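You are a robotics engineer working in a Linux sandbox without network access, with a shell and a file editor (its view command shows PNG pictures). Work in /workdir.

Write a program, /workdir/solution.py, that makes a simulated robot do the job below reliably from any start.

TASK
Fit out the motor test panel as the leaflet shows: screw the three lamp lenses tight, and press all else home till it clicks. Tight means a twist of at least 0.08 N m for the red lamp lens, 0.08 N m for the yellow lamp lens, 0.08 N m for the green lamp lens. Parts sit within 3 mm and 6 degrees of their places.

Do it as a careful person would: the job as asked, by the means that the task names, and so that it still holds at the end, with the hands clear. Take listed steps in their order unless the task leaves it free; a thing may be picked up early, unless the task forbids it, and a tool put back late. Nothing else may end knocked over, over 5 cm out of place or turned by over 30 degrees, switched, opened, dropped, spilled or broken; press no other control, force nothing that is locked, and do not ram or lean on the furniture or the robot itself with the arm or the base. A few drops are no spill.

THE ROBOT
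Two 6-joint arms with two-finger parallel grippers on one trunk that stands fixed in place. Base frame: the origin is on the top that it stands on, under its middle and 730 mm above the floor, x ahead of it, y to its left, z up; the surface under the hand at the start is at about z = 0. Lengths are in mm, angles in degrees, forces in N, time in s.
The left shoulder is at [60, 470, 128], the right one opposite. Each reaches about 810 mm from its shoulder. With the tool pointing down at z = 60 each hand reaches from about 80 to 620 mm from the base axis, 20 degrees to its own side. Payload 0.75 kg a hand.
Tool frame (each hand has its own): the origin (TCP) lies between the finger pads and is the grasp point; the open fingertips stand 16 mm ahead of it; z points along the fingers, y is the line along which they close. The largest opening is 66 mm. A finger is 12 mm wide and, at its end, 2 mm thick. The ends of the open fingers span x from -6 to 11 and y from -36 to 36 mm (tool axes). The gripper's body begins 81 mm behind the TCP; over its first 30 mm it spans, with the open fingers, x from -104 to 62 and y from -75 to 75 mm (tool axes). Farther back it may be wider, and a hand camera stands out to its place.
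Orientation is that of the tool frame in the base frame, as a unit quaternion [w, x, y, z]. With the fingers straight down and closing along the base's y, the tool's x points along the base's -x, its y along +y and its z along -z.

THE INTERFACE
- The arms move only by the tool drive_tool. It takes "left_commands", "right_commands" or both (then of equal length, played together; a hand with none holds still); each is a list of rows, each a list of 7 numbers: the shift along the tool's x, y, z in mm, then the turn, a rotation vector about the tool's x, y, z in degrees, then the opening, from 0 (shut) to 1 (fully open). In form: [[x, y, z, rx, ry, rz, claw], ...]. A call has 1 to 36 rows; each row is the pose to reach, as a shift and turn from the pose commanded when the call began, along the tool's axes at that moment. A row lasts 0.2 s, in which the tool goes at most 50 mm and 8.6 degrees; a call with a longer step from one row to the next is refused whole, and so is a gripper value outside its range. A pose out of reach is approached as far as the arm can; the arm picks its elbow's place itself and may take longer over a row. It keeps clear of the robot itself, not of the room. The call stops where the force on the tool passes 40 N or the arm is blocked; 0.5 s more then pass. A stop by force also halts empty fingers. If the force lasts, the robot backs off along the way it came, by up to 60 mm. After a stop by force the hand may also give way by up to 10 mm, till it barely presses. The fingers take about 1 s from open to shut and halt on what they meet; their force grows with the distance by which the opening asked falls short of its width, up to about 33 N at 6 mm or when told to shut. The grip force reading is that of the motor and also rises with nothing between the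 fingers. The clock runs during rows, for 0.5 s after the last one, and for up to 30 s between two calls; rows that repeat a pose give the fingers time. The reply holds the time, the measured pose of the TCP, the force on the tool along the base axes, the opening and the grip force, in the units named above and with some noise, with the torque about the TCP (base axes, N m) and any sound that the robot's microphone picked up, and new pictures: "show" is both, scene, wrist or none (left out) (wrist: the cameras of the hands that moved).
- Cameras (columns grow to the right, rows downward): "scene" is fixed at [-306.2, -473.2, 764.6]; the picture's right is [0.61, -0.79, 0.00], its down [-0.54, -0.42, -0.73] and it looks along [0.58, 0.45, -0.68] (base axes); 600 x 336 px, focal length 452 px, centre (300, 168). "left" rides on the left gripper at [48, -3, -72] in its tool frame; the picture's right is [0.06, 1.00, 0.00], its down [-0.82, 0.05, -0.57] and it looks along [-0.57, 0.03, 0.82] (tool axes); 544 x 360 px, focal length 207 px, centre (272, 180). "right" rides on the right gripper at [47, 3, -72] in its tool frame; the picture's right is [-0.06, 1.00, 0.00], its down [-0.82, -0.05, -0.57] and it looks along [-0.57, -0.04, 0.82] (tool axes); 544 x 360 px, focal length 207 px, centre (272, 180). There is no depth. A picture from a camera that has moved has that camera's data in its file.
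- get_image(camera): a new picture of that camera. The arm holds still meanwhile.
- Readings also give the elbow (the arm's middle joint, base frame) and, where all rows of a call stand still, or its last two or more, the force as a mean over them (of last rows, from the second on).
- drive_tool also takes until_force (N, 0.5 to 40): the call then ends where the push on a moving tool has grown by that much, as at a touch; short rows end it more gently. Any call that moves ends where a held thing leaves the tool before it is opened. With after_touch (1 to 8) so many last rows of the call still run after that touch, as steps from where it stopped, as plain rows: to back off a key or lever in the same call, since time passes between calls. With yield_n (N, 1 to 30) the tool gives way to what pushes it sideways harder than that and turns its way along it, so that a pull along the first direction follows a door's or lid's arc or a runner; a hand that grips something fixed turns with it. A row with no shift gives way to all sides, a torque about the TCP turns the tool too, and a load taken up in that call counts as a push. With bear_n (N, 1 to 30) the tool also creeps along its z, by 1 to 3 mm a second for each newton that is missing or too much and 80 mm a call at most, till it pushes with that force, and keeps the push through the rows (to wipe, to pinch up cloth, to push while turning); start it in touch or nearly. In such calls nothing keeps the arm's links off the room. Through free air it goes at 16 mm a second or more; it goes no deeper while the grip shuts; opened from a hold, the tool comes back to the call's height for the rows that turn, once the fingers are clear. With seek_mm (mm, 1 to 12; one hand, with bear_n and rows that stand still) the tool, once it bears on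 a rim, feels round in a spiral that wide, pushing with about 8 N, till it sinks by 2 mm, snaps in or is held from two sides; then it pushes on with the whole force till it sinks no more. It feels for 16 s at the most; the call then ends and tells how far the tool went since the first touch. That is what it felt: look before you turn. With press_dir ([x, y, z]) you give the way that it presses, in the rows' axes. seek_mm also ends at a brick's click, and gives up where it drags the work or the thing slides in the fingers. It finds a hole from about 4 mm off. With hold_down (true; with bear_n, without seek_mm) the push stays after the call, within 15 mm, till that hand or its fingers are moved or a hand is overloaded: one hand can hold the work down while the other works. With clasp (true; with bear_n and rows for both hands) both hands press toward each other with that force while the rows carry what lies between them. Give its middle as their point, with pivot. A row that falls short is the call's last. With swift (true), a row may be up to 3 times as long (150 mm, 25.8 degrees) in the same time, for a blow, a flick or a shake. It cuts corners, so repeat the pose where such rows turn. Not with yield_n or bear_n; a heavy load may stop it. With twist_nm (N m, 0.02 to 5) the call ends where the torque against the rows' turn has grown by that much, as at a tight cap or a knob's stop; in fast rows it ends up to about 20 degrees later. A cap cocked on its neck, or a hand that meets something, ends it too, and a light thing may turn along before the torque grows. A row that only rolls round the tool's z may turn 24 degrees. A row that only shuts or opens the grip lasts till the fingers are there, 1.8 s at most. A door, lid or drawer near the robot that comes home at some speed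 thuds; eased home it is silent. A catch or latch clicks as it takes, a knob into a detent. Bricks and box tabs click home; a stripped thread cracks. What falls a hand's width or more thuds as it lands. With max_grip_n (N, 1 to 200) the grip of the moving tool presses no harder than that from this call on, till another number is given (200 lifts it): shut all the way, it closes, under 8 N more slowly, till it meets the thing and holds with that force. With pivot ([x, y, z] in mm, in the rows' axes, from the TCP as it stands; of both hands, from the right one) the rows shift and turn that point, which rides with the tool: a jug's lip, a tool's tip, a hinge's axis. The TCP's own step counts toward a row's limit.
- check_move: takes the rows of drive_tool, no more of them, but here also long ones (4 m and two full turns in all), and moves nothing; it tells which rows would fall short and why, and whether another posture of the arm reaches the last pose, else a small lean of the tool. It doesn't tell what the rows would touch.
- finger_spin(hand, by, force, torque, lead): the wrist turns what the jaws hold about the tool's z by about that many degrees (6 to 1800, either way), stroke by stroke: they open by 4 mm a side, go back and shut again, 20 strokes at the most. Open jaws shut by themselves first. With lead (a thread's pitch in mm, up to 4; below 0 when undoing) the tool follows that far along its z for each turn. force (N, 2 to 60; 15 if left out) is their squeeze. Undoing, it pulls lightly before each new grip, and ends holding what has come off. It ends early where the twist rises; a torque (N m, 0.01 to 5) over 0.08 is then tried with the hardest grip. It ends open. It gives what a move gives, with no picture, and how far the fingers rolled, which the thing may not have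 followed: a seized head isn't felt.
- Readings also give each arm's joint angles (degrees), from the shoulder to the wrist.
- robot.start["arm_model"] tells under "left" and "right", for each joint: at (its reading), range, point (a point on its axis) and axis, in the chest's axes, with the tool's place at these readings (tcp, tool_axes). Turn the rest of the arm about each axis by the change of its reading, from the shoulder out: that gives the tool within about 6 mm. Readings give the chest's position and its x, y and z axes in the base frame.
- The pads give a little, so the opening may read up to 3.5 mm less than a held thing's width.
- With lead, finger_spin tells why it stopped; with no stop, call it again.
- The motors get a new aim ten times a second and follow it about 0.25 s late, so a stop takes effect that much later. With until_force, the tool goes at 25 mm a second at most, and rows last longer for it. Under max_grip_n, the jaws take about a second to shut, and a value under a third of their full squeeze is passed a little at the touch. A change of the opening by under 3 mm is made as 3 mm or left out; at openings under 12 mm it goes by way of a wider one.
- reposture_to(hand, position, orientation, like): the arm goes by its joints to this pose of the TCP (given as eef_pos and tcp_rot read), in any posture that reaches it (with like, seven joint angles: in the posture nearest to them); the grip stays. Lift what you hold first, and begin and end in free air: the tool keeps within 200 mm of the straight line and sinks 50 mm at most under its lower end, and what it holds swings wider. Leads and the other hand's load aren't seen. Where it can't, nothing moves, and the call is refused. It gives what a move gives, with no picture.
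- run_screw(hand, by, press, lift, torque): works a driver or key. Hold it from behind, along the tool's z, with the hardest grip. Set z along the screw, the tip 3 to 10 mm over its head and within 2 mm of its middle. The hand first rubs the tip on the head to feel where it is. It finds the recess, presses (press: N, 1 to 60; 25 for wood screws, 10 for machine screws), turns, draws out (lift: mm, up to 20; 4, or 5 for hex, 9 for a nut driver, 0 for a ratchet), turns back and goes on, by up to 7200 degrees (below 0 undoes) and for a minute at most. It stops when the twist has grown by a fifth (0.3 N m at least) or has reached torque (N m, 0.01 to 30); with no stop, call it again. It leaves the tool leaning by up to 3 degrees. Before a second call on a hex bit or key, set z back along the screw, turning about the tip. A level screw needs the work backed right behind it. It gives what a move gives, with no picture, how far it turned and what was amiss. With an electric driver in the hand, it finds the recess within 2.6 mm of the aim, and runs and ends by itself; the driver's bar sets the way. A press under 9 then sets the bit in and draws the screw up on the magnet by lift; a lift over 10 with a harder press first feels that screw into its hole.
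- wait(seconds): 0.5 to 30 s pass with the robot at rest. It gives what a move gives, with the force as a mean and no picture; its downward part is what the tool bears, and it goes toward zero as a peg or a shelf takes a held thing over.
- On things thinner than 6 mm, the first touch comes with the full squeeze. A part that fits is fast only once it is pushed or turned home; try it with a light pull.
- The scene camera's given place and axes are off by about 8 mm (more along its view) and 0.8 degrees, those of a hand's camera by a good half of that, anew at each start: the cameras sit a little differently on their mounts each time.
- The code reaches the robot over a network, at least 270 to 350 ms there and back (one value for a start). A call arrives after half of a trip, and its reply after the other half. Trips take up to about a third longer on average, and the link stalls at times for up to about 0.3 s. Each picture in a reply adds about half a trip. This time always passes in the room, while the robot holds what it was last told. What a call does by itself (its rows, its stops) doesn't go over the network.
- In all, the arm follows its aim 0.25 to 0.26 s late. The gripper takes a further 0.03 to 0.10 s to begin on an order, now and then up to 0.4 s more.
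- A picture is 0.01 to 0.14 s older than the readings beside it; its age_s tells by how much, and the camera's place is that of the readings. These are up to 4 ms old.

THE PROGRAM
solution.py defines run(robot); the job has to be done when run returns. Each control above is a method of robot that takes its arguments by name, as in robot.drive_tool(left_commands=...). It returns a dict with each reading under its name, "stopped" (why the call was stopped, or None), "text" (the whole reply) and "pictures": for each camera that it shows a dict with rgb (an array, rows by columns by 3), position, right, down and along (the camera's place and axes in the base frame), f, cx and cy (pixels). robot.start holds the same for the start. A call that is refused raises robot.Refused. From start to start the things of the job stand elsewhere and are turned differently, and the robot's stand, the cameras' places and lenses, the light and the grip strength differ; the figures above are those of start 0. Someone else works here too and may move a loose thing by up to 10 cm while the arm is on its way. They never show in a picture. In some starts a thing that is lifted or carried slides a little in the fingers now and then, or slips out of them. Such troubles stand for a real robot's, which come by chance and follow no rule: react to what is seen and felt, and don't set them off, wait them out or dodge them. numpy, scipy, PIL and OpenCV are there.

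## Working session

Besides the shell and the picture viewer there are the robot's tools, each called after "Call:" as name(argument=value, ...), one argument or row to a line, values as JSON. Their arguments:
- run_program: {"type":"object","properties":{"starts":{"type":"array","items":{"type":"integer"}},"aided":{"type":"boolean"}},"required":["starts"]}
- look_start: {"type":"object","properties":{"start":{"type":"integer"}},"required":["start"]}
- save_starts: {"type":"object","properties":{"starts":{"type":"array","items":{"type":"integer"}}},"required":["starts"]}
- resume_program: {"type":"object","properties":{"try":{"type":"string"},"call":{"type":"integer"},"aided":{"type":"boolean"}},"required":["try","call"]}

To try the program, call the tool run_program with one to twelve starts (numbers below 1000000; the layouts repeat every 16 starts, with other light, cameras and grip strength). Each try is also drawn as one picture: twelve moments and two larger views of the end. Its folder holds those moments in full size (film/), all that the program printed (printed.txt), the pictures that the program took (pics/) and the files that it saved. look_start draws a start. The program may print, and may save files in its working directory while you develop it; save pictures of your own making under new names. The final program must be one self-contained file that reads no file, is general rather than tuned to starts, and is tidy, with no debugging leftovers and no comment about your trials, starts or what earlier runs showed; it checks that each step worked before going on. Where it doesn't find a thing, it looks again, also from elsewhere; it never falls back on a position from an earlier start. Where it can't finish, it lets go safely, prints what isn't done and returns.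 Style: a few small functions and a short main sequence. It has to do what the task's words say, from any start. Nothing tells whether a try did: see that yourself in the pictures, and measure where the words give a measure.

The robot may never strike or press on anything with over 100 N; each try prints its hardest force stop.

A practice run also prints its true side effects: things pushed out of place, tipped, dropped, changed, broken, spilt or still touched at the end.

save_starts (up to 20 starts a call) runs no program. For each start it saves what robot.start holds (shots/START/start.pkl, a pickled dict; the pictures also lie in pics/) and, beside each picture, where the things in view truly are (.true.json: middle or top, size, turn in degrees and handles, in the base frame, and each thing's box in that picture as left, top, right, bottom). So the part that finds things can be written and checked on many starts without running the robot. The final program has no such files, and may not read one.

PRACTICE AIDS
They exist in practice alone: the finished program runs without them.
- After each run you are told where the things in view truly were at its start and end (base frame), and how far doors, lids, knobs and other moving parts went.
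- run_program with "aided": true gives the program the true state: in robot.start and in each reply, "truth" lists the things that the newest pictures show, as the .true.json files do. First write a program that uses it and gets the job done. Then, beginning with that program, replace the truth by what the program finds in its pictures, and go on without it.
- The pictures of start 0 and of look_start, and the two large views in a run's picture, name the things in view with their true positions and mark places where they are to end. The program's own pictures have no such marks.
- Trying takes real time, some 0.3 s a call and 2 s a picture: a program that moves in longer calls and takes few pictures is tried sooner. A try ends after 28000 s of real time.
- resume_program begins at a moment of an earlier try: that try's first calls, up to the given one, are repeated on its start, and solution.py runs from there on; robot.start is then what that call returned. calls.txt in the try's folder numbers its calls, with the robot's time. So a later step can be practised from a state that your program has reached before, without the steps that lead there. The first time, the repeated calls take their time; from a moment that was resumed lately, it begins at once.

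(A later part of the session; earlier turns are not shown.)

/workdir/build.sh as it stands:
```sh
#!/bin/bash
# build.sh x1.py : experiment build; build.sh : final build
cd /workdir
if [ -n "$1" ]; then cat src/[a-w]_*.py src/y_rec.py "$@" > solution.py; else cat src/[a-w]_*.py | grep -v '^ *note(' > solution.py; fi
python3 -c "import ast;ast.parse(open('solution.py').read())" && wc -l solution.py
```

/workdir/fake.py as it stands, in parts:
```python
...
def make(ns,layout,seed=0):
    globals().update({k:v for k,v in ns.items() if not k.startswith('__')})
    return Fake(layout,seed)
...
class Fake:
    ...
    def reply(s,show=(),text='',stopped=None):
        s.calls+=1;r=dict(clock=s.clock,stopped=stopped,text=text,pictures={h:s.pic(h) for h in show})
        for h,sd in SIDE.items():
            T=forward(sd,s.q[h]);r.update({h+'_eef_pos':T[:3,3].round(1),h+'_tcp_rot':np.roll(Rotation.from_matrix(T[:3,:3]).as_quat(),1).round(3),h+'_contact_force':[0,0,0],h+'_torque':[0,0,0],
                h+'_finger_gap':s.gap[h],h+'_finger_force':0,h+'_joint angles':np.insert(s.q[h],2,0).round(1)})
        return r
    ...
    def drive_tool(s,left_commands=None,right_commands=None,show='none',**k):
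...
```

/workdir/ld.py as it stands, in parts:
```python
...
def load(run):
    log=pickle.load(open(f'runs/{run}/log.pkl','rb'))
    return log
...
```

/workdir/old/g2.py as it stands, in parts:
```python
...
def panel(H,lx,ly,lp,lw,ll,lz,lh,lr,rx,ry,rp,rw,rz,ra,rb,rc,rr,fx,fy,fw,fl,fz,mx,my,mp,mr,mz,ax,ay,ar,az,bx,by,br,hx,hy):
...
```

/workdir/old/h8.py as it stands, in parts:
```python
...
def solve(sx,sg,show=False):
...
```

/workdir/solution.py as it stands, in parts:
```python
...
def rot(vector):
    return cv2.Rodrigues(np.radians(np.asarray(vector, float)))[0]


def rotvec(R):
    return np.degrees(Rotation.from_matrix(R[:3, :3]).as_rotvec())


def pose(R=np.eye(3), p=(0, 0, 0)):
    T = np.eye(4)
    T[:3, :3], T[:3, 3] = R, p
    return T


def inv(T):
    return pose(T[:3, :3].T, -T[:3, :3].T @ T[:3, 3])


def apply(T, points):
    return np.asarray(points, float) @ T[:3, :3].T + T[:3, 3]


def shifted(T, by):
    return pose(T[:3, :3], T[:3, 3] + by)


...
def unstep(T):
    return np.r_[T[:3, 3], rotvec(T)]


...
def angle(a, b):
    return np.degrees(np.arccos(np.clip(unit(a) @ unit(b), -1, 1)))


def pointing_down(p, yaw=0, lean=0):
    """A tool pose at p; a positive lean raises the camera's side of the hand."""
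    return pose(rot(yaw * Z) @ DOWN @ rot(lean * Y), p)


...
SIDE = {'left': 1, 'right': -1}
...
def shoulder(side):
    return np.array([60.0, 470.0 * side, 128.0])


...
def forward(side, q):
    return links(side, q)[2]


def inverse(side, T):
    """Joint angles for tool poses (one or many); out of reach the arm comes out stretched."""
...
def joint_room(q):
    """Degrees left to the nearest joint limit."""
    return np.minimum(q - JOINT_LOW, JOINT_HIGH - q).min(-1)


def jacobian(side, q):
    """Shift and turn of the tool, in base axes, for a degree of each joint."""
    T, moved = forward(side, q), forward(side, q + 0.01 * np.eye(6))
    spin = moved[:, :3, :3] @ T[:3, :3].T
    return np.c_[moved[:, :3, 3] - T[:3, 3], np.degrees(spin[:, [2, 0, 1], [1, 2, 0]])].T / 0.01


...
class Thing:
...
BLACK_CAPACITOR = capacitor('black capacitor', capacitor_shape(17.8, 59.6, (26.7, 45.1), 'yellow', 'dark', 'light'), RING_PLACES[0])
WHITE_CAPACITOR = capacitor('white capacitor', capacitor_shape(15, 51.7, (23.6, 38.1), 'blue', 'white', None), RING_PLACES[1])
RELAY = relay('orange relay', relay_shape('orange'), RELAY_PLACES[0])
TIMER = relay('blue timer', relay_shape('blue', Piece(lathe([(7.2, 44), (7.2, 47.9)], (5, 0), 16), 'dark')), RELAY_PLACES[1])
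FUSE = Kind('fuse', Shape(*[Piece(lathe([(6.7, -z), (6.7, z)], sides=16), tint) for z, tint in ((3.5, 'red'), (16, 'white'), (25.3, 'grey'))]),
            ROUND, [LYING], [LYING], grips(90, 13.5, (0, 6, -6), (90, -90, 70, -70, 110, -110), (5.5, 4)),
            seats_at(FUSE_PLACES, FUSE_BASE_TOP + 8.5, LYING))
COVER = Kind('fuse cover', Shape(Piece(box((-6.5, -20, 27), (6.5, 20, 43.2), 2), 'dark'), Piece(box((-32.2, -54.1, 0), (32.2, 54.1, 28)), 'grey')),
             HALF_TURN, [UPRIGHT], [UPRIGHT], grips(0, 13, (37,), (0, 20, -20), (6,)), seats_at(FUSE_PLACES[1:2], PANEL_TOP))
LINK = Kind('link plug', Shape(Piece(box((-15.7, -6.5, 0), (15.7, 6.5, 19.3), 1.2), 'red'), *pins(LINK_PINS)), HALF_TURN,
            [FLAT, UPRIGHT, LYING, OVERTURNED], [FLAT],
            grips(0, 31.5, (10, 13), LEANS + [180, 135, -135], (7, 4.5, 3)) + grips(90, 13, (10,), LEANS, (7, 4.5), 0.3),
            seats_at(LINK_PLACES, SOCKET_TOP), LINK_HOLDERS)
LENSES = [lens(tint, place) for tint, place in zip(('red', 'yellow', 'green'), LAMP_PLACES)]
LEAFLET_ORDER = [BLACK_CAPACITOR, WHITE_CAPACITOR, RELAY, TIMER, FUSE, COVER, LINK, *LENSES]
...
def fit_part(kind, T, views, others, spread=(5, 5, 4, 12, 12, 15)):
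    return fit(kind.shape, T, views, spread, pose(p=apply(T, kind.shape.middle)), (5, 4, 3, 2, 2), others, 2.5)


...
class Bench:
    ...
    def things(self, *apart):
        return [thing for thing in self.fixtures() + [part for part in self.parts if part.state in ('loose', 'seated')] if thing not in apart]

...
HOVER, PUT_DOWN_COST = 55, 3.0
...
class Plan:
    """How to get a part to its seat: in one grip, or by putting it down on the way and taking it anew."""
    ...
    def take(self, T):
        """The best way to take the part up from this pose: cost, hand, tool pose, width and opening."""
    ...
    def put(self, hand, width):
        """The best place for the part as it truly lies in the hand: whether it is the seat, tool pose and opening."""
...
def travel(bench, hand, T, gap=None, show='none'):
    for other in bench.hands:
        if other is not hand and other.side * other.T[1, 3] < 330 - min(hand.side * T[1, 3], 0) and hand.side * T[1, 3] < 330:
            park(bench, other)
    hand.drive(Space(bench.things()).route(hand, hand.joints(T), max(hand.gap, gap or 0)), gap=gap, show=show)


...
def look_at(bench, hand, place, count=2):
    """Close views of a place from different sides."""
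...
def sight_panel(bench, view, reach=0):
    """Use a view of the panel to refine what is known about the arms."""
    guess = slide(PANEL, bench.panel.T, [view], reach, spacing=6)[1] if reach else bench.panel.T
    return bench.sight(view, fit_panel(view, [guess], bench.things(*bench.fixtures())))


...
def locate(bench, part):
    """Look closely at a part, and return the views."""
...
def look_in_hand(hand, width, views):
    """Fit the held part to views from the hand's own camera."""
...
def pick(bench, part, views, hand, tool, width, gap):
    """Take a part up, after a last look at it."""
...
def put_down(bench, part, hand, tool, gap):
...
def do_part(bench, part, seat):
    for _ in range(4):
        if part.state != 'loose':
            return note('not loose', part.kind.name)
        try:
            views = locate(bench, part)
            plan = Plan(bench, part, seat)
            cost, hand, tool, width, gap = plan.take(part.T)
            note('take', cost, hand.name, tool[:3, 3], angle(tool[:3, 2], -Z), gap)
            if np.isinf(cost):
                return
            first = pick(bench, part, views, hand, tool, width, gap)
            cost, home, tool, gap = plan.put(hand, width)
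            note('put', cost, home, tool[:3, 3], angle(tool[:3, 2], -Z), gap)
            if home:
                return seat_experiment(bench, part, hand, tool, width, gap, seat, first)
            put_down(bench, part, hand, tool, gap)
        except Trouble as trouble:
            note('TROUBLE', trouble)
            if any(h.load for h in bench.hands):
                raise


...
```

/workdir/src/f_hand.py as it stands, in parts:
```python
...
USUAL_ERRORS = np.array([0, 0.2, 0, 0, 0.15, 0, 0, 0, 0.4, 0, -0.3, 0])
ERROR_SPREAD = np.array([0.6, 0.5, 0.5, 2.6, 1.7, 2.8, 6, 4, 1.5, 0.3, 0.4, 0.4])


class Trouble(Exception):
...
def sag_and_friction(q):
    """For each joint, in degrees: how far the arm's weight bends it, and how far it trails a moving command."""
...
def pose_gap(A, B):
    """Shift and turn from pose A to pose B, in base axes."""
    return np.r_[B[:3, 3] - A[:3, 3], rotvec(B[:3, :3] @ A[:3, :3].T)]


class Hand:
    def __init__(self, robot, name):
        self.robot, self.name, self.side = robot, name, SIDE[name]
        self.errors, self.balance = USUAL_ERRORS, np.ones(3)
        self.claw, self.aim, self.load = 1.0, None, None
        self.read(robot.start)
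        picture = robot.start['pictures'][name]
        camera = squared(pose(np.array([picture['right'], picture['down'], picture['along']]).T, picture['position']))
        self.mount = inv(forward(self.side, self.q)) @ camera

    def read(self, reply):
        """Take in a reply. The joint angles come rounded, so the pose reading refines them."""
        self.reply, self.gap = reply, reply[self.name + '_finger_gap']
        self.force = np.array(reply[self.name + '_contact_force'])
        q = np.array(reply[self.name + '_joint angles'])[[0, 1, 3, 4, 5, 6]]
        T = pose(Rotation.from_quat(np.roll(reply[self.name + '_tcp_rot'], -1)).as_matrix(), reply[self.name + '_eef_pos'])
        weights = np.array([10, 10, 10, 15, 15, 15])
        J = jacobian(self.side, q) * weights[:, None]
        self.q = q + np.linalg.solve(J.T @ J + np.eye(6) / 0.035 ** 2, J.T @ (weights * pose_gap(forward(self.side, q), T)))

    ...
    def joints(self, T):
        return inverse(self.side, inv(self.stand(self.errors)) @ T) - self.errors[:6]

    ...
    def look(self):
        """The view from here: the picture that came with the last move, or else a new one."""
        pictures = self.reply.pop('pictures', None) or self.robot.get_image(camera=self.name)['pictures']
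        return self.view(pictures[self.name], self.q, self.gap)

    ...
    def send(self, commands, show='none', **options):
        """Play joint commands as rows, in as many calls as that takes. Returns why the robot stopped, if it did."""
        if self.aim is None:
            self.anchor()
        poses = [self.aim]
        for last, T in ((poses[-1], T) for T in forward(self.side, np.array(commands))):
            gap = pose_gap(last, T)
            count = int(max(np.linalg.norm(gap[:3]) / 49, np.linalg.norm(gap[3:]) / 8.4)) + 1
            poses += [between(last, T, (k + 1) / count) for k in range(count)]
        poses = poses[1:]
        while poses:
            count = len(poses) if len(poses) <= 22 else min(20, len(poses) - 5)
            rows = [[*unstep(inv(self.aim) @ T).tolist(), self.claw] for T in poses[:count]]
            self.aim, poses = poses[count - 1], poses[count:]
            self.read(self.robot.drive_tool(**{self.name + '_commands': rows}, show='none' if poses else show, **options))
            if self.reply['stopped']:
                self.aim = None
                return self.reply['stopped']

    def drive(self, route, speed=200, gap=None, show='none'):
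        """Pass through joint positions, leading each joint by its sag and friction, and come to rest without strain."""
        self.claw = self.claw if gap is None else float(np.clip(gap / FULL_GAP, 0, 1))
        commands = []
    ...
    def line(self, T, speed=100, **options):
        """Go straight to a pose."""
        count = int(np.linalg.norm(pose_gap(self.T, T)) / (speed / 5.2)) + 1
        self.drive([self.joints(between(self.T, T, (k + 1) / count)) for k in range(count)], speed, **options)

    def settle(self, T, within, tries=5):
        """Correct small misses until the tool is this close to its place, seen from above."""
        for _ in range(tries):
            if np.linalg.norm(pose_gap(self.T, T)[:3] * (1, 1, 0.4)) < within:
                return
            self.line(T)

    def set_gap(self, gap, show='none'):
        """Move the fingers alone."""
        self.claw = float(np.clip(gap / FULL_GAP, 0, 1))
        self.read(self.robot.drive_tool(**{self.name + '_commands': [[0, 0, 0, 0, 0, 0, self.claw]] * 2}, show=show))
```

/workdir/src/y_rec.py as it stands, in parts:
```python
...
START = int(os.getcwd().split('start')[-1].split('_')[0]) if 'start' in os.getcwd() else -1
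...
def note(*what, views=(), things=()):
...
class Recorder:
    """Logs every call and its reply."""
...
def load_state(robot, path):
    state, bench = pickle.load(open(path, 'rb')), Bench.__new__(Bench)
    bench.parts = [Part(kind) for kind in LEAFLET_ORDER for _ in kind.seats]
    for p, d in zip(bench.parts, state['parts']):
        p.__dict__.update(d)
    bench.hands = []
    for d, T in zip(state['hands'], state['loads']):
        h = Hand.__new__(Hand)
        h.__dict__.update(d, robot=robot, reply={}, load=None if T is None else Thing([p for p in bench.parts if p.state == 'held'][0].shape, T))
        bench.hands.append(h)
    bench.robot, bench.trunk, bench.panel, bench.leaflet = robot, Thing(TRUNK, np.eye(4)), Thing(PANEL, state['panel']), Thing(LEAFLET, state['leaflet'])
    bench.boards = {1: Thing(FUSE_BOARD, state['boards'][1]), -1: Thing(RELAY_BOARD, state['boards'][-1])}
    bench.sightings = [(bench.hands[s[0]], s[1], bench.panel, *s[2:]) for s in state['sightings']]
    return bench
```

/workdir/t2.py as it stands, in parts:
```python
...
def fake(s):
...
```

View /workdir/v/a.png

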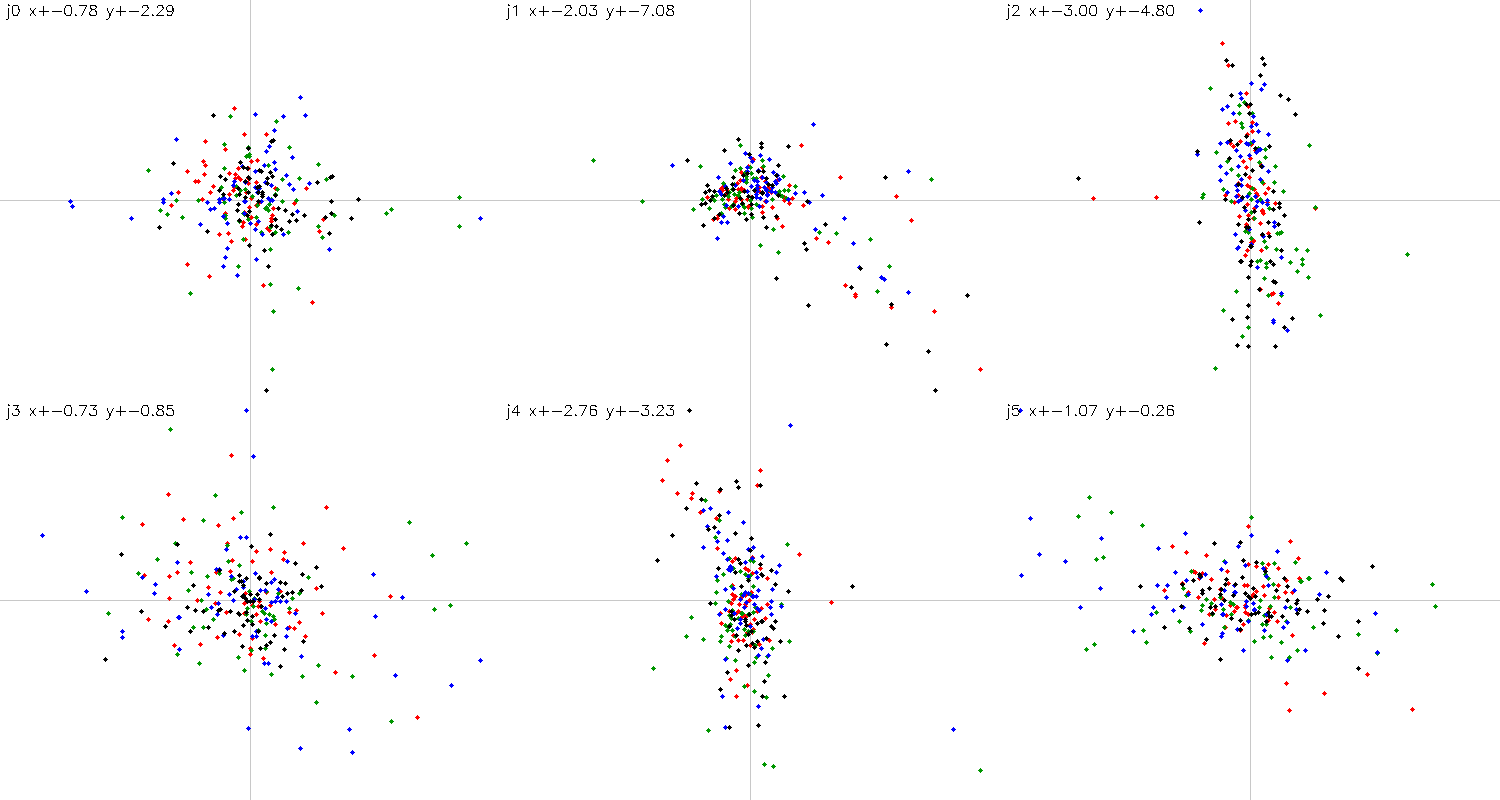

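```bash
cd /workdir && python3 - <<'E'
s=open('/workdir/src/f_hand.py').read()
s=s.replace('''ERROR_SPREAD = np.array([0.6, 0.5, 0.5, 2.6, 1.7, 2.8, 6, 4, 1.5, 0.3, 0.4, 0.4])
''','''ERROR_SPREAD = np.array([0.6, 0.5, 0.5, 2.6, 1.7, 2.8, 6, 4, 1.5, 0.3, 0.4, 0.4])
STIFFNESS = np.radians([43, 265, 227, 78, 37, 10.4])  # N m for a degree that a joint is held off its command
''')
s=s.replace("""        self.claw, self.aim, self.load = 1.0, None, None
""","""        self.claw, self.aim, self.load, self.heard = 1.0, None, None, ''
""")
s=s.replace("""        self.force = np.array(reply[self.name + '_contact_force'])
""","""        self.force, self.heard = np.array(reply[self.name + '_contact_force']), self.heard + str(reply.get('heard') or '')
""")
s=s.replace("""            if self.reply['stopped']:
                self.aim = None
                return self.reply['stopped']
""","""            if self.reply['stopped']:
                self.aim = forward(self.side, self.q)
                return self.reply['stopped']
            if 'out of reach' in self.reply['text']:
                self.aim = None
                return 'a pose is out of reach'
""")
s=s.replace('''    def settle(self''','''    def push(self, T, force, through=None, circle=0, show='none'):
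        """Push straight down through a point, at the hand's present height over T; with circle, feel round meanwhile.
        The joints are springs, so each is commanded past its place by as much as its share of the load bends it."""
        T = shifted(T, (self.T[2, 3] - T[2, 3]) * Z)
        q = self.joints(T)
        J, (sag, friction) = jacobian(self.side, q), sag_and_friction(q)
        lever = np.zeros(3) if through is None else through - T[:3, 3]
        bend = J.T @ np.r_[np.degrees(-Z), np.cross(lever, -Z)] * force / 1000 / STIFFNESS
        bend += 0.6 * friction * np.clip(np.linalg.solve(J, np.r_[-Z, 0, 0, 0]) / 0.05, -1, 1) * min(force / 3, 1)
        now = inverse(self.side, self.aim)
        commands = list(np.linspace(now, q - sag + bend, 2 + int(np.abs(q - sag + bend - now).max() / 0.8))[1:])
        for turn in np.radians(np.arange(0, 721, 45) if circle else []):
            out, on = (np.linalg.solve(J, np.r_[np.cos(a), np.sin(a), 0, 0, 0, 0]) for a in (turn, turn + 1.2))
            commands.append(q - sag + bend + circle * min(1, 0.4 + turn / 8) * out + friction * (1, 0.5, 0.5, 1, 1, 1) * np.clip(on / 0.1, -1, 1))
        return self.send(commands + [q - sag + bend] * 3, show)

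    def settle(self''')
open('/workdir/src/f_hand.py','w').write(s)
s=open('/workdir/src/y_rec.py').read()
s=s.replace("h.__dict__.update(d, robot=robot, reply={},","h.__dict__.update(d, robot=robot, reply={}, heard='',")
open('/workdir/src/y_rec.py','w').write(s)
E
cat > x2.py <<'E'
ENTRY = {BLACK_CAPACITOR: 8.7, WHITE_CAPACITOR: 8.7, RELAY: 9, TIMER: 9, LINK: 9, COVER: 5.5, FUSE: 8}
TOPS = {BLACK_CAPACITOR: (60, 14, 0), WHITE_CAPACITOR: (52, 12, 0), RELAY: (44.3, 20, 0), TIMER: (44.3, 20, 0), LINK: (19.3, 16, 90), COVER: (43.2, 20, 0), FUSE: (6.7, 16, 90)}


def state(tag, hand, tool):
    note(tag, pose_gap(tool, hand.T), hand.force, np.array(hand.reply[hand.name + '_torque']), hand.gap)


def result(bench, hand, part, seat):
    views = look_at(bench, hand, part.middle)
    found = fit_part(part.kind, part.T, views, bench.things(part))
    off = inv(bench.panel.T @ seat) @ found.T
    note('result', found.match, seat[:3, :3] @ off[:3, 3], angle(off[:3, 2] * np.sign(off[2, 2]), Z), views=views, things=[Thing(part.shape, found.T)])
    return found


def press_top(bench, part, hand, seat):
    height, gap, yaw = TOPS[part.kind]
    top = (bench.panel.T @ seat)[:3, 3] + height * Z
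    tools = [pointing_down((0, 0, 0), yaw + k + rotvec(bench.panel.T)[2]) for k in (0, 180)]
    tools = [shifted(T, top - apply(T, (3.5, 0, 16))) for T in tools]
    tool = max(tools, key=lambda T: joint_room(hand.joints(T)) - abs(hand.joints(T)[5]) / 100)
    travel(bench, hand, shifted(tool, 40 * Z), gap)
    hand.line(shifted(tool, 12 * Z))
    hand.settle(shifted(tool, 12 * Z), 1)
    hand.line(shifted(tool, 1 * Z), 20)
    hand.heard = ''
    for force in (5, 10, 15, 20, 25, 30, 34):
        stopped = hand.push(tool, force, top)
        state('top %d' % force, hand, tool)
        if stopped or hand.heard:
            break
    hand.push(tool, 0)
    hand.line(shifted(tool, 50 * Z))


def screw(bench, part, hand, tool, goal, width, destroy):
    axis = pose(p=goal[:3, 3])
    hand.push(tool, 4, goal[:3, 3])
    state('on', hand, tool)
    turned = 0
    for stroke in range(5):
        hand.push(tool, 0)
        hand.set_gap(width + 10)
        z = hand.T[2, 3]
        turns = [k for k in range(-360, 361, 5)]
        upright = pointing_down((0, 0, 0), 0)
        upright = shifted(upright, goal[:3, 3] + (z - goal[2, 3]) * Z - apply(upright, (3.5, 0, 0)))
        def at(spin, dz=0):
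            q = hand.joints(upright)
            return shifted(axis @ pose(rot(-(spin - q[5]) * (-hand.side) * Z)) @ inv(axis) @ upright, dz * Z)
        sign = -hand.side
        first = -160 * sign
        hand.drive([hand.joints(at(s)) for s in np.linspace(hand.q[5], first, 8)[1:]])
        hand.settle(at(first), 1)
        hand.claw = 0
        hand.read(hand.robot.drive_tool(**{hand.name + '_commands': [[0] * 7] * 2}, max_grip_n=200 if destroy else 12))
        state('grip', hand, at(first))
        for spin in np.arange(first + 20 * sign, 161 * sign, 20 * sign):
            T = at(spin, -4)
            q = hand.joints(T)
            stopped = hand.send([np.r_[q[:5], q[5] - 10 * sign] - sag_and_friction(q)[0]] + [q - sag_and_friction(q)[0]] * 3)
            turned += 20
            note('turn', turned, hand.T[2, 3] - tool[2, 3], (q - hand.q)[5] * sign, hand.reply[hand.name + '_torque'][2], hand.force[2], hand.gap)
            if stopped:
                break
            if (q - hand.q)[5] * sign > 1.2:
                destroy = destroy and destroy - 1
                if not destroy:
                    hand.send([hand.q - sag_and_friction(q)[0]] * 2)
                    hand.read(hand.robot.drive_tool(**{hand.name + '_commands': [[0] * 6 + [.6]] * 2}, max_grip_n=200))
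                    return
    hand.send([hand.q - sag_and_friction(q)[0]] * 2)
    hand.read(hand.robot.drive_tool(**{hand.name + '_commands': [[0] * 6 + [.6]] * 2}, max_grip_n=200))


def seat_experiment(bench, part, hand, tool, width, gap, seat, first):
    kind = part.kind
    travel(bench, hand, shifted(tool, HOVER * Z), show='wrist')
    view = hand.look()
    goal = tool @ hand.load.T
    hand.load.T = look_in_hand(hand, width, [first, view]).T
    view.in_hand.append(Thing(part.shape, hand.T @ hand.load.T))
    note('sight', sight_panel(bench, view))
    tool = goal @ inv(hand.load.T)
    entry = ENTRY.get(kind, 6.8)
    above = shifted(tool, (entry + 4) * Z)
    hand.line(above)
    hand.settle(above, 0.7)
    state('above', hand, tool)
    hand.heard = ''
    hand.line(shifted(tool, (entry - 4) * Z), 15)
    state('down', hand, tool)
    if kind in LENSES:
        screw(bench, part, hand, tool, goal, width, 6 if kind is LENSES[2] else 0)
    else:
        for circle in (0, 1.5, 3):
            hand.push(tool, 5, goal[:3, 3], circle)
            state('feel %.1f' % circle, hand, tool)
            if hand.T[2, 3] - tool[2, 3] < entry - 2.5:
                break
        for force in (10, 14, 18, 22, 26, 30)[:2 if kind is FUSE else 6]:
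            if hand.heard:
                break
            stopped = hand.push(tool, force, goal[:3, 3])
            state('push %d' % force, hand, tool)
            if stopped:
                break
        look_in_hand(hand, width, [hand.look()])
        hand.push(tool, 0)
        state('relax', hand, tool)
    snapped = hand.heard
    hand.set_gap(gap)
    hand.line(shifted(hand.T, 60 * Z))
    hand.load, part.T, part.state = None, goal, 'seated'
    result(bench, hand, part, seat)
    if not snapped and kind not in LENSES:
        press_top(bench, part, hand, seat)
        result(bench, hand, part, seat)


def do_part(bench, part, seat):
    for _ in range(4):
        if part.state != 'loose':
            return note('not loose', part.kind.name)
        try:
            views = locate(bench, part)
            plan = Plan(bench, part, seat)
            cost, hand, tool, width, gap = plan.take(part.T)
            note('take', cost, hand.name, tool[:3, 3], angle(tool[:3, 2], -Z), gap)
            if np.isinf(cost):
                return
            first = pick(bench, part, views, hand, tool, width, gap)
            cost, home, tool, gap = plan.put(hand, width)
            note('put', cost, home, tool[:3, 3], angle(tool[:3, 2], -Z), gap)
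            if home:
                return seat_experiment(bench, part, hand, tool, width, gap, seat, first)
            put_down(bench, part, hand, tool, gap)
        except Trouble as trouble:
            note('TROUBLE', trouble)
            if any(h.load for h in bench.hands):
                raise


def probe(robot):
    rng, out = np.random.default_rng(0), []
    hands = [Hand(robot, name) for name in SIDE]
    for hand in hands:
        hand.drive([hand.joints(pointing_down((330, hand.side * 400, 270)))])
    for hand in hands:
        for k in range(330):
            while True:
                if k % 3:
                    r, a = rng.uniform(120, 290), rng.uniform(-100, 70) * hand.side
                    p = shoulder(hand.side) * (1, 1, 0) + rot(a * Z) @ X * r
                else:
                    p = rot(rng.uniform(-30, 90) * hand.side * Z) @ X * rng.uniform(100, 260)
                T = pointing_down(p + rng.uniform(15, 130) * Z, rng.uniform(0, 360), rng.choice([0, 0, 20, -20, 45, -45]))
                q = inverse(hand.side, T)
                if joint_room(q) > 0:
                    break
            q0 = inverse(hand.side, hand.aim)
            rows = [[*unstep(inv(hand.aim) @ forward(hand.side, q0 + w * (q - q0))).tolist(), 1.0] for w in (.25, .5, .75, 1)]
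            r = robot.check_move(**{hand.name + '_commands': rows})
            out.append((hand.side, q, r['text']))
    pickle.dump(out, open('probe.pkl', 'wb'))


def cached(robot, path):
    bench = load_state(Recorder(robot), path)
    for hand in bench.hands:
        hand.read(robot.start)
        hand.reply, hand.aim, hand.claw = {}, None, 1.0
    return bench


def run(robot):
    if START == 5:
        return probe(robot)
    bench = cached(robot, '/workdir/runs/007_start%d/state_30.pkl' % START)
    todo = {16: [0, 1, 6, 7], 1: [2, 3], 2: [6, 7], 3: [9, 10], 7: [12, 13]}[START]
    seats = [seat for kind in LEAFLET_ORDER for seat in kind.seats]
    for k in todo:
        do_part(bench, bench.parts[k], seats[k])
E
for s in 16 2 3; do head -15 runs/007_start$s/notes.txt | grep -n "fuse\|link"; done; ./build.sh x2.py; cat > dry2.py <<'E'
import sys,os,pickle,time,shutil
s=int(sys.argv[1]);d='/workdir/dry/start%d'%s;shutil.rmtree(d,ignore_errors=True);os.makedirs(d)
sys.path.insert(0,'/workdir');import fake
os.chdir(d);ns={};exec(compile(open('/workdir/solution.py').read(),'/workdir/solution.py','exec'),ns)
ns['Recorder'].live=len(sys.argv)<3
import glob
st=pickle.load(open(sorted(glob.glob('/workdir/runs/*_start%d/state_30.pkl'%s))[0],'rb'))
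R=fake.make(ns,(st['panel'],[p['T'] if p['T'] is not None else ns['pose'](p=(550,500,9)) for p in st['parts']],st['boards'][1],st['boards'][-1],st['leaflet']),s)
for h in st['hands']: R.err[h['name']]=h['errors'];R.mount[h['name']]=h['mount']
ns['run'](R)
print('start',s,'calls',R.calls,'pics',R.pics,'clock',round(R.clock),'cpu',round(time.process_time()),'not home',[p.kind.name for p in R.parts if not p.home])
E
export OMP_NUM_THREADS=1; for s in 16 2 3 7; do echo $s; done | xargs -P2 -I{} sh -c 'python3 dry2.py {} > dry_{}.txt 2>&1'; tail -n 4 dry_*.txt; grep -h "turn\|grip" dry/start7/notes.txt | sed -n '1,6p;17,21p'
```

```text
6:30 90s fuse loose [346.05 237.69 17.57] 0.74
7:30 90s fuse loose [148.91 329.35 7.62] 0.69
8:30 90s fuse loose [189.17 241.29 15.41] 0.73
9:30 90s fuse cover loose [354.08 451.77 31.45] 0.64
10:30 90s link plug loose [190.17 -236.89 15.85] 0.82
11:30 90s link plug loose [226.9 -181.73 16.23] 0.78
12:30 90s link plug loose [286.06 -385.06 8.36] 0.75
6:30 90s fuse loose [224.61 423.63 15.48] 0.64
7:30 90s fuse loose [190.89 397.1 6.42] 0.73
8:30 90s fuse loose [392.15 304.22 16.07] 0.67
9:30 90s fuse cover loose [328.06 427.7 30.77] 0.79
10:30 90s link plug loose [298.89 -379.22 7.61] 0.77
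11:30 90s link plug loose [147.56 -207.07 7.12] 0.85
12:30 90s link plug loose [216.14 -183.01 14.59] 0.78
6:30 91s fuse loose [251.02 320.17 16.27] 0.61
7:30 91s fuse loose [366.23 210.13 15.94] 0.59
8:30 91s fuse loose [263.4 431.41 12.93] 0.72
9:30 91s fuse cover lost
10:30 91s link plug loose [403.04 -325.2 15.9 ] 0.72
11:30 91s link plug loose [467.19 -425.88 8.67] 0.85
12:30 91s link plug loose [272.52 -306.97 15.36] 0.77
1502 solution.py
==> dry_16.txt <==
   !! call 132 left hand in fuse cover
   !! call 132 left hand in fuse
   !! call 133 left hand in white capacitor
start 16 calls 137 pics 38 clock 318 cpu 18 not home ['black capacitor', 'white capacitor', 'orange relay', 'blue timer', 'fuse', 'fuse', 'fuse', 'fuse cover', 'link plug', 'link plug', 'link plug', 'red lamp lens', 'yellow lamp lens', 'green lamp lens']

==> dry_2.txt <==
   !! call 66 left hand in fuse
   !! call 69 left hand in grey
   !! call 69 left hand in fuse cover
start 2 calls 74 pics 22 clock 165 cpu 9 not home ['black capacitor', 'white capacitor', 'orange relay', 'blue timer', 'fuse', 'fuse', 'fuse', 'fuse cover', 'link plug', 'link plug', 'link plug', 'red lamp lens', 'yellow lamp lens', 'green lamp lens']

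==> dry_3.txt <==
   !! call 87 right hand in link plug
   !! call 90 right hand in grey
   !! call 90 right hand in link plug
start 3 calls 93 pics 26 clock 233 cpu 12 not home ['black capacitor', 'white capacitor', 'orange relay', 'blue timer', 'fuse', 'fuse', 'fuse', 'fuse cover', 'link plug', 'link plug', 'link plug', 'red lamp lens', 'yellow lamp lens', 'green lamp lens']

==> dry_7.txt <==
   !! call 312 right hand in grey
   !! call 315 right hand in grey
   !! call 318 right hand in grey
start 7 calls 322 pics 16 clock 899 cpu 17 not home ['black capacitor', 'white capacitor', 'orange relay', 'blue timer', 'fuse', 'fuse', 'fuse', 'fuse cover', 'link plug', 'link plug', 'link plug', 'red lamp lens']
9 21s at grip [0.3 0.37 0.51 0.11 -0.1 -0.06] [0 0 0]
20 46s grip [0.46 -0.42 -0.08 -0.07 -0.06 0.07] [0 0 0] [0 0 0] 25.21
21 48s turn 20 -14.94 0.11 0 0 25.21
22 50s turn 40 -15.51 -0.01 0 0 25.21
23 52s turn 60 -16.42 0.04 0 0 25.21
24 54s turn 80 -15.51 0.14 0 0 25.21
35 76s turn 300 -15.12 0.08 0 0 25.21
36 79s turn 320 -14.25 0.00 0 0 25.21
50 136s grip [-0.34 0.13 -0.15 -0.03 0.01 0.04] [0 0 0] [0 0 0] 25.20
51 138s turn 340 -18.93 -0.08 0 0 25.20
52 141s turn 360 -19.18 0.10 0 0 25.20
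```

```bash
cd /workdir && sed -i 's/for stroke in range(5)/for stroke in range(3)/; s/16: \[0, 1, 6, 7\]/16: [0, 1, 4]/' x2.py && ./build.sh x2.py
```

```text
1502 solution.py
```

Call:
run_program(
  starts=[16,1,2,3,7,5],
)

```text
start 16: the program ran to its end; ended at 159 s after 66 calls; force stops 0; side effects: none; picture: runs/008_start16/film.png
truly, at the start (base frame, mm): cartridge fuse middle [344.0, 235.0, 16.0], turned 83.0 degrees; cartridge fuse middle [148.0, 327.0, 7.0], turned 131.0 degrees; cartridge fuse middle [187.0, 240.0, 16.0], turned -121.0 degrees; fuse cover middle [353.0, 449.0, 31.0], turned -66.0 degrees; black capacitor middle [371.0, 285.0, 27.0], turned 117.0 degrees; white capacitor middle [239.0, 378.0, 24.0], turned -97.0 degrees; link plug middle [282.0, -387.0, 7.0], turned 142.0 degrees; link plug middle [223.0, -183.0, 16.0], turned -107.0 degrees; link plug middle [186.0, -239.0, 16.0], turned 98.0 degrees; orange relay middle [189.0, -327.0, 26.0], turned -92.0 degrees; blue timer middle [389.0, -355.0, 26.0], turned -57.0 degrees; red lamp lens middle [275.0, -183.0, 22.0], turned 15.0 degrees; yellow lamp lens middle [321.0, -104.0, 13.0], turned -2.0 degrees; green lamp lens middle [217.0, -379.0, 13.0], turned 146.0 degrees; test panel middle [280.0, 50.0, 26.0], turned -90.0 degrees; relay board middle [285.0, -245.0, 10.0], turned -90.0 degrees
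truly, at the end (base frame, mm): cartridge fuse middle [280.0, 88.0, 48.0], turned -90.0 degrees; cartridge fuse middle [148.0, 327.0, 7.0], turned 131.0 degrees; cartridge fuse middle [187.0, 240.0, 16.0], turned -121.0 degrees; fuse cover middle [353.0, 449.0, 31.0], turned -66.0 degrees; white capacitor middle [352.0, 95.0, 58.0], turned -175.0 degrees; link plug middle [282.0, -387.0, 7.0], turned 142.0 degrees; link plug middle [223.0, -183.0, 16.0], turned -107.0 degrees; link plug middle [186.0, -239.0, 16.0], turned 98.0 degrees; orange relay middle [189.0, -327.0, 26.0], turned -92.0 degrees; blue timer middle [389.0, -355.0, 26.0], turned -57.0 degrees; red lamp lens middle [275.0, -183.0, 22.0], turned 15.0 degrees; yellow lamp lens middle [321.0, -104.0, 13.0], turned -2.0 degrees; green lamp lens middle [217.0, -379.0, 13.0], turned 146.0 degrees; test panel middle [280.0, 50.0, 26.0], turned -90.0 degrees; fuse board middle [285.0, 345.0, 12.0], turned -90.0 degrees; relay board middle [285.0, -245.0, 10.0], turned -90.0 degrees

start 1: the program ran to its end; ended at 97 s after 39 calls; force stops 0; side effects: none; picture: runs/008_start1/film.png
truly, at the start (base frame, mm): cartridge fuse middle [234.0, 204.0, 16.0], turned 6.0 degrees; cartridge fuse middle [160.0, 192.0, 7.0], turned -164.0 degrees; cartridge fuse middle [211.0, 405.0, 16.0], turned 48.0 degrees; fuse cover middle [404.0, 416.0, 27.0], turned -135.0 degrees; black capacitor middle [314.0, 202.0, 27.0], turned 110.0 degrees; white capacitor middle [285.0, 405.0, 24.0], turned 87.0 degrees; link plug middle [153.0, -328.0, 7.0], turned 167.0 degrees; link plug middle [166.0, -201.0, 9.0], turned -180.0 degrees; link plug middle [277.0, -353.0, 26.0], turned 137.0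 degrees; orange relay middle [353.0, -432.0, 17.0], turned -11.0 degrees; blue timer middle [277.0, -235.0, 26.0], turned 155.0 degrees; red lamp lens middle [210.0, -364.0, 22.0], turned -2.0 degrees; yellow lamp lens middle [412.0, -202.0, 13.0], turned 17.0 degrees; green lamp lens middle [410.0, -424.0, 13.0], turned -174.0 degrees; test panel middle [280.0, 0.0, 26.0], turned -90.0 degrees; test panel leaflet middle [570.0, -36.0, 133.0], turned -90.0 degrees
truly, at the end (base frame, mm): cartridge fuse middle [234.0, 204.0, 16.0], turned 6.0 degrees; cartridge fuse middle [211.0, 405.0, 16.0], turned 48.0 degrees; fuse cover middle [404.0, 416.0, 27.0], turned -135.0 degrees; black capacitor middle [314.0, 202.0, 27.0], turned 110.0 degrees; white capacitor middle [285.0, 405.0, 24.0], turned 87.0 degrees; link plug middle [153.0, -328.0, 7.0], turned 167.0 degrees; link plug middle [166.0, -201.0, 9.0], turned -180.0 degrees; orange relay middle [352.0, -36.0, 62.0], turned -90.0 degrees; blue timer middle [219.0, -310.0, 26.0], turned 169.0 degrees; red lamp lens middle [210.0, -364.0, 22.0], turned -2.0 degrees; yellow lamp lens middle [412.0, -202.0, 13.0], turned 17.0 degrees; relay board middle [285.0, -295.0, 10.0], turned -90.0 degrees; test panel middle [280.0, 0.0, 26.0], turned -90.0 degrees; fuse board middle [289.0, 296.0, 12.0], turned -92.0 degrees; test panel leaflet middle [570.0, -36.0, 133.0], turned -90.0 degrees

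start 2: the program ran to its end; ended at 108 s after 48 calls; force stops 0; side effects: none; picture: runs/008_start2/film.png
truly, at the start (base frame, mm): cartridge fuse middle [191.0, 395.0, 7.0], turned -12.0 degrees; cartridge fuse middle [225.0, 421.0, 16.0], turned 5.0 degrees; cartridge fuse middle [391.0, 301.0, 16.0], turned 11.0 degrees; fuse cover middle [328.0, 425.0, 31.0], turned 108.0 degrees; black capacitor middle [332.0, 238.0, 27.0], turned 16.0 degrees; white capacitor middle [446.0, 445.0, 20.0], turned 54.0 degrees; link plug middle [293.0, -381.0, 7.0], turned -99.0 degrees; link plug middle [211.0, -184.0, 16.0], turned -160.0 degrees; link plug middle [143.0, -208.0, 7.0], turned 163.0 degrees; orange relay middle [420.0, -321.0, 22.0], turned 26.0 degrees; blue timer middle [128.0, -313.0, 17.0], turned -168.0 degrees; red lamp lens middle [270.0, -158.0, 22.0], turned -132.0 degrees; yellow lamp lens middle [415.0, -257.0, 13.0], turned -107.0 degrees; green lamp lens middle [204.0, -376.0, 13.0], turned 58.0 degrees; test panel middle [280.0, 50.0, 26.0], turned -90.0 degrees; relay board middle [285.0, -245.0, 10.0], turned -90.0 degrees
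truly, at the end (base frame, mm): cartridge fuse middle [191.0, 395.0, 7.0], turned -12.0 degrees; cartridge fuse middle [225.0, 421.0, 16.0], turned 5.0 degrees; cartridge fuse middle [280.0, 160.0, 48.0], turned -90.0 degrees; fuse cover middle [280.0, 124.0, 54.0], turned 90.0 degrees; black capacitor middle [336.0, 238.0, 27.0], turned -3.0 degrees; white capacitor middle [446.0, 445.0, 20.0], turned 54.0 degrees; link plug middle [293.0, -381.0, 7.0], turned -99.0 degrees; link plug middle [211.0, -184.0, 16.0], turned -160.0 degrees; link plug middle [143.0, -208.0, 7.0], turned 163.0 degrees; orange relay middle [420.0, -321.0, 22.0], turned 26.0 degrees; blue timer middle [128.0, -313.0, 17.0], turned -168.0 degrees; red lamp lens middle [270.0, -158.0, 22.0], turned -132.0 degrees; green lamp lens middle [204.0, -376.0, 13.0], turned 58.0 degrees; test panel middle [280.0, 50.0, 26.0], turned -90.0 degrees; fuse board middle [318.0, 350.0, 12.0], turned -88.0 degrees; relay board middle [285.0, -245.0, 10.0], turned -90.0 degrees

start 3: the program ran to its end; ended at 113 s after 49 calls; force stops 0; side effects: none; picture: runs/008_start3/film.png
truly, at the start (base frame, mm): cartridge fuse middle [372.0, 208.0, 16.0], turned 2.0 degrees; cartridge fuse middle [270.0, 429.0, 13.0], turned 175.0 degrees; cartridge fuse middle [257.0, 318.0, 16.0], turned 134.0 degrees; fuse cover middle [386.0, 372.0, 31.0], turned -76.0 degrees; black capacitor middle [251.0, 255.0, 27.0], turned -34.0 degrees; white capacitor middle [415.0, 246.0, 24.0], turned 126.0 degrees; link plug middle [277.0, -309.0, 16.0], turned -161.0 degrees; link plug middle [408.0, -328.0, 16.0], turned 58.0 degrees; link plug middle [472.0, -429.0, 7.0], turned -4.0 degrees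; orange relay middle [219.0, -258.0, 25.0], turned -174.0 degrees; blue timer middle [345.0, -264.0, 26.0], turned 16.0 degrees; red lamp lens middle [251.0, -383.0, 22.0], turned 168.0 degrees; yellow lamp lens middle [288.0, -241.0, 22.0], turned -141.0 degrees; green lamp lens middle [445.0, -258.0, 22.0], turned -134.0 degrees; test panel middle [330.0, 0.0, 26.0], turned -90.0 degrees; relay board middle [341.0, -309.0, 10.0], turned -84.0 degrees
truly, at the end (base frame, mm): cartridge fuse middle [372.0, 208.0, 16.0], turned 2.0 degrees; cartridge fuse middle [270.0, 429.0, 13.0], turned 175.0 degrees; cartridge fuse middle [257.0, 318.0, 16.0], turned 134.0 degrees; fuse cover middle [386.0, 372.0, 31.0], turned -76.0 degrees; black capacitor middle [251.0, 255.0, 27.0], turned -34.0 degrees; white capacitor middle [415.0, 246.0, 24.0], turned 126.0 degrees; link plug middle [330.0, -105.0, 49.0], turned -90.0 degrees; link plug middle [407.0, -328.0, 16.0], turned 54.0 degrees; link plug middle [330.0, -70.0, 49.0], turned -90.0 degrees; orange relay middle [219.0, -257.0, 25.0], turned -174.0 degrees; blue timer middle [345.0, -264.0, 26.0], turned 16.0 degrees; red lamp lens middle [251.0, -383.0, 22.0], turned 168.0 degrees; yellow lamp lens middle [287.0, -241.0, 22.0], turned -141.0 degrees; green lamp lens middle [445.0, -258.0, 22.0], turned -134.0 degrees; relay board middle [341.0, -309.0, 10.0], turned -84.0 degrees; test panel middle [330.0, 0.0, 26.0], turned -90.0 degrees

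start 7: the program ran to its end; ended at 551 s after 209 calls; force stops 0; side effects: none; picture: runs/008_start7/film.png
truly, at the start (base frame, mm): cartridge fuse middle [294.0, 151.0, 7.0], turned -87.0 degrees; cartridge fuse middle [242.0, 277.0, 16.0], turned -95.0 degrees; cartridge fuse middle [211.0, 421.0, 7.0], turned -54.0 degrees; fuse cover middle [315.0, 388.0, 31.0], turned 36.0 degrees; black capacitor middle [170.0, 233.0, 18.0], turned 176.0 degrees; white capacitor middle [546.0, 366.0, 15.0], turned 38.0 degrees; link plug middle [213.0, -240.0, 9.0], turned 178.0 degrees; link plug middle [352.0, -249.0, 16.0], turned -100.0 degrees; link plug middle [420.0, -319.0, 16.0], turned -74.0 degrees; orange relay middle [230.0, -368.0, 26.0], turned -72.0 degrees; blue timer middle [316.0, -371.0, 40.0], turned -94.0 degrees; red lamp lens middle [333.0, -189.0, 22.0], turned 52.0 degrees; yellow lamp lens middle [327.0, -316.0, 22.0], turned 22.0 degrees; green lamp lens middle [304.0, -244.0, 22.0], turned -16.0 degrees; test panel middle [330.0, 0.0, 26.0], turned -90.0 degrees; relay board middle [330.0, -297.0, 10.0], turned -94.0 degrees
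truly, at the end (base frame, mm): cartridge fuse middle [294.0, 151.0, 7.0], turned -87.0 degrees; cartridge fuse middle [242.0, 277.0, 16.0], turned -95.0 degrees; cartridge fuse middle [211.0, 421.0, 7.0], turned -54.0 degrees; fuse cover middle [315.0, 388.0, 31.0], turned 36.0 degrees; black capacitor middle [170.0, 233.0, 18.0], turned 176.0 degrees; white capacitor middle [546.0, 366.0, 15.0], turned 38.0 degrees; link plug middle [213.0, -240.0, 9.0], turned 178.0 degrees; link plug middle [352.0, -249.0, 16.0], turned -108.0 degrees; link plug middle [420.0, -319.0, 16.0], turned -77.0 degrees; orange relay middle [230.0, -368.0, 26.0], turned -72.0 degrees; blue timer middle [316.0, -371.0, 40.0], turned -94.0 degrees; red lamp lens middle [333.0, -189.0, 22.0], turned 52.0 degrees; yellow lamp lens middle [258.0, 0.0, 52.0], turned 158.0 degrees; green lamp lens middle [258.0, -75.0, 51.0], turned 87.0 degrees; test panel middle [330.0, 0.0, 26.0], turned -90.0 degrees; relay board middle [330.0, -297.0, 10.0], turned -94.0 degrees

start 5: the program ran to its end; ended at 221 s after 664 calls; force stops 0; side effects: none; picture: runs/008_start5/film.png
truly, at the start (base frame, mm): cartridge fuse middle [437.0, 331.0, 7.0], turned 19.0 degrees; cartridge fuse middle [286.0, 445.0, 16.0], turned -31.0 degrees; cartridge fuse middle [240.0, 310.0, 20.0], turned -90.0 degrees; fuse cover middle [380.0, 428.0, 31.0], turned -7.0 degrees; black capacitor middle [308.0, 259.0, 18.0], turned -91.0 degrees; white capacitor middle [198.0, 495.0, 24.0], turned -21.0 degrees; link plug middle [324.0, -269.0, 26.0], turned 98.0 degrees; link plug middle [212.0, -292.0, 16.0], turned -26.0 degrees; link plug middle [417.0, -269.0, 7.0], turned 81.0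 degrees; orange relay middle [306.0, -204.0, 26.0], turned 88.0 degrees; blue timer middle [151.0, -223.0, 22.0], turned 175.0 degrees; red lamp lens middle [287.0, -89.0, 22.0], turned -153.0 degrees; yellow lamp lens middle [409.0, -187.0, 17.0], turned 152.0 degrees; green lamp lens middle [276.0, -329.0, 13.0], turned 170.0 degrees; test panel middle [280.0, 100.0, 26.0], turned -90.0 degrees; fuse board middle [285.0, 395.0, 12.0], turned -90.0 degrees
truly, at the end (base frame, mm): cartridge fuse middle [437.0, 331.0, 7.0], turned 19.0 degrees; cartridge fuse middle [286.0, 445.0, 16.0], turned -31.0 degrees; cartridge fuse middle [240.0, 310.0, 20.0], turned -90.0 degrees; fuse cover middle [380.0, 428.0, 31.0], turned -7.0 degrees; black capacitor middle [308.0, 259.0, 18.0], turned -91.0 degrees; white capacitor middle [198.0, 495.0, 24.0], turned -21.0 degrees; link plug middle [324.0, -269.0, 26.0], turned 98.0 degrees; link plug middle [212.0, -292.0, 16.0], turned -26.0 degrees; link plug middle [417.0, -269.0, 7.0], turned 81.0 degrees; orange relay middle [306.0, -204.0, 26.0], turned 88.0 degrees; blue timer middle [151.0, -223.0, 22.0], turned 175.0 degrees; red lamp lens middle [287.0, -89.0, 22.0], turned -153.0 degrees; yellow lamp lens middle [409.0, -187.0, 17.0], turned 152.0 degrees; green lamp lens middle [276.0, -329.0, 13.0], turned 170.0 degrees; fuse board middle [285.0, 395.0, 12.0], turned -90.0 degrees; relay board middle [285.0, -195.0, 10.0], turned -90.0 degrees
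```

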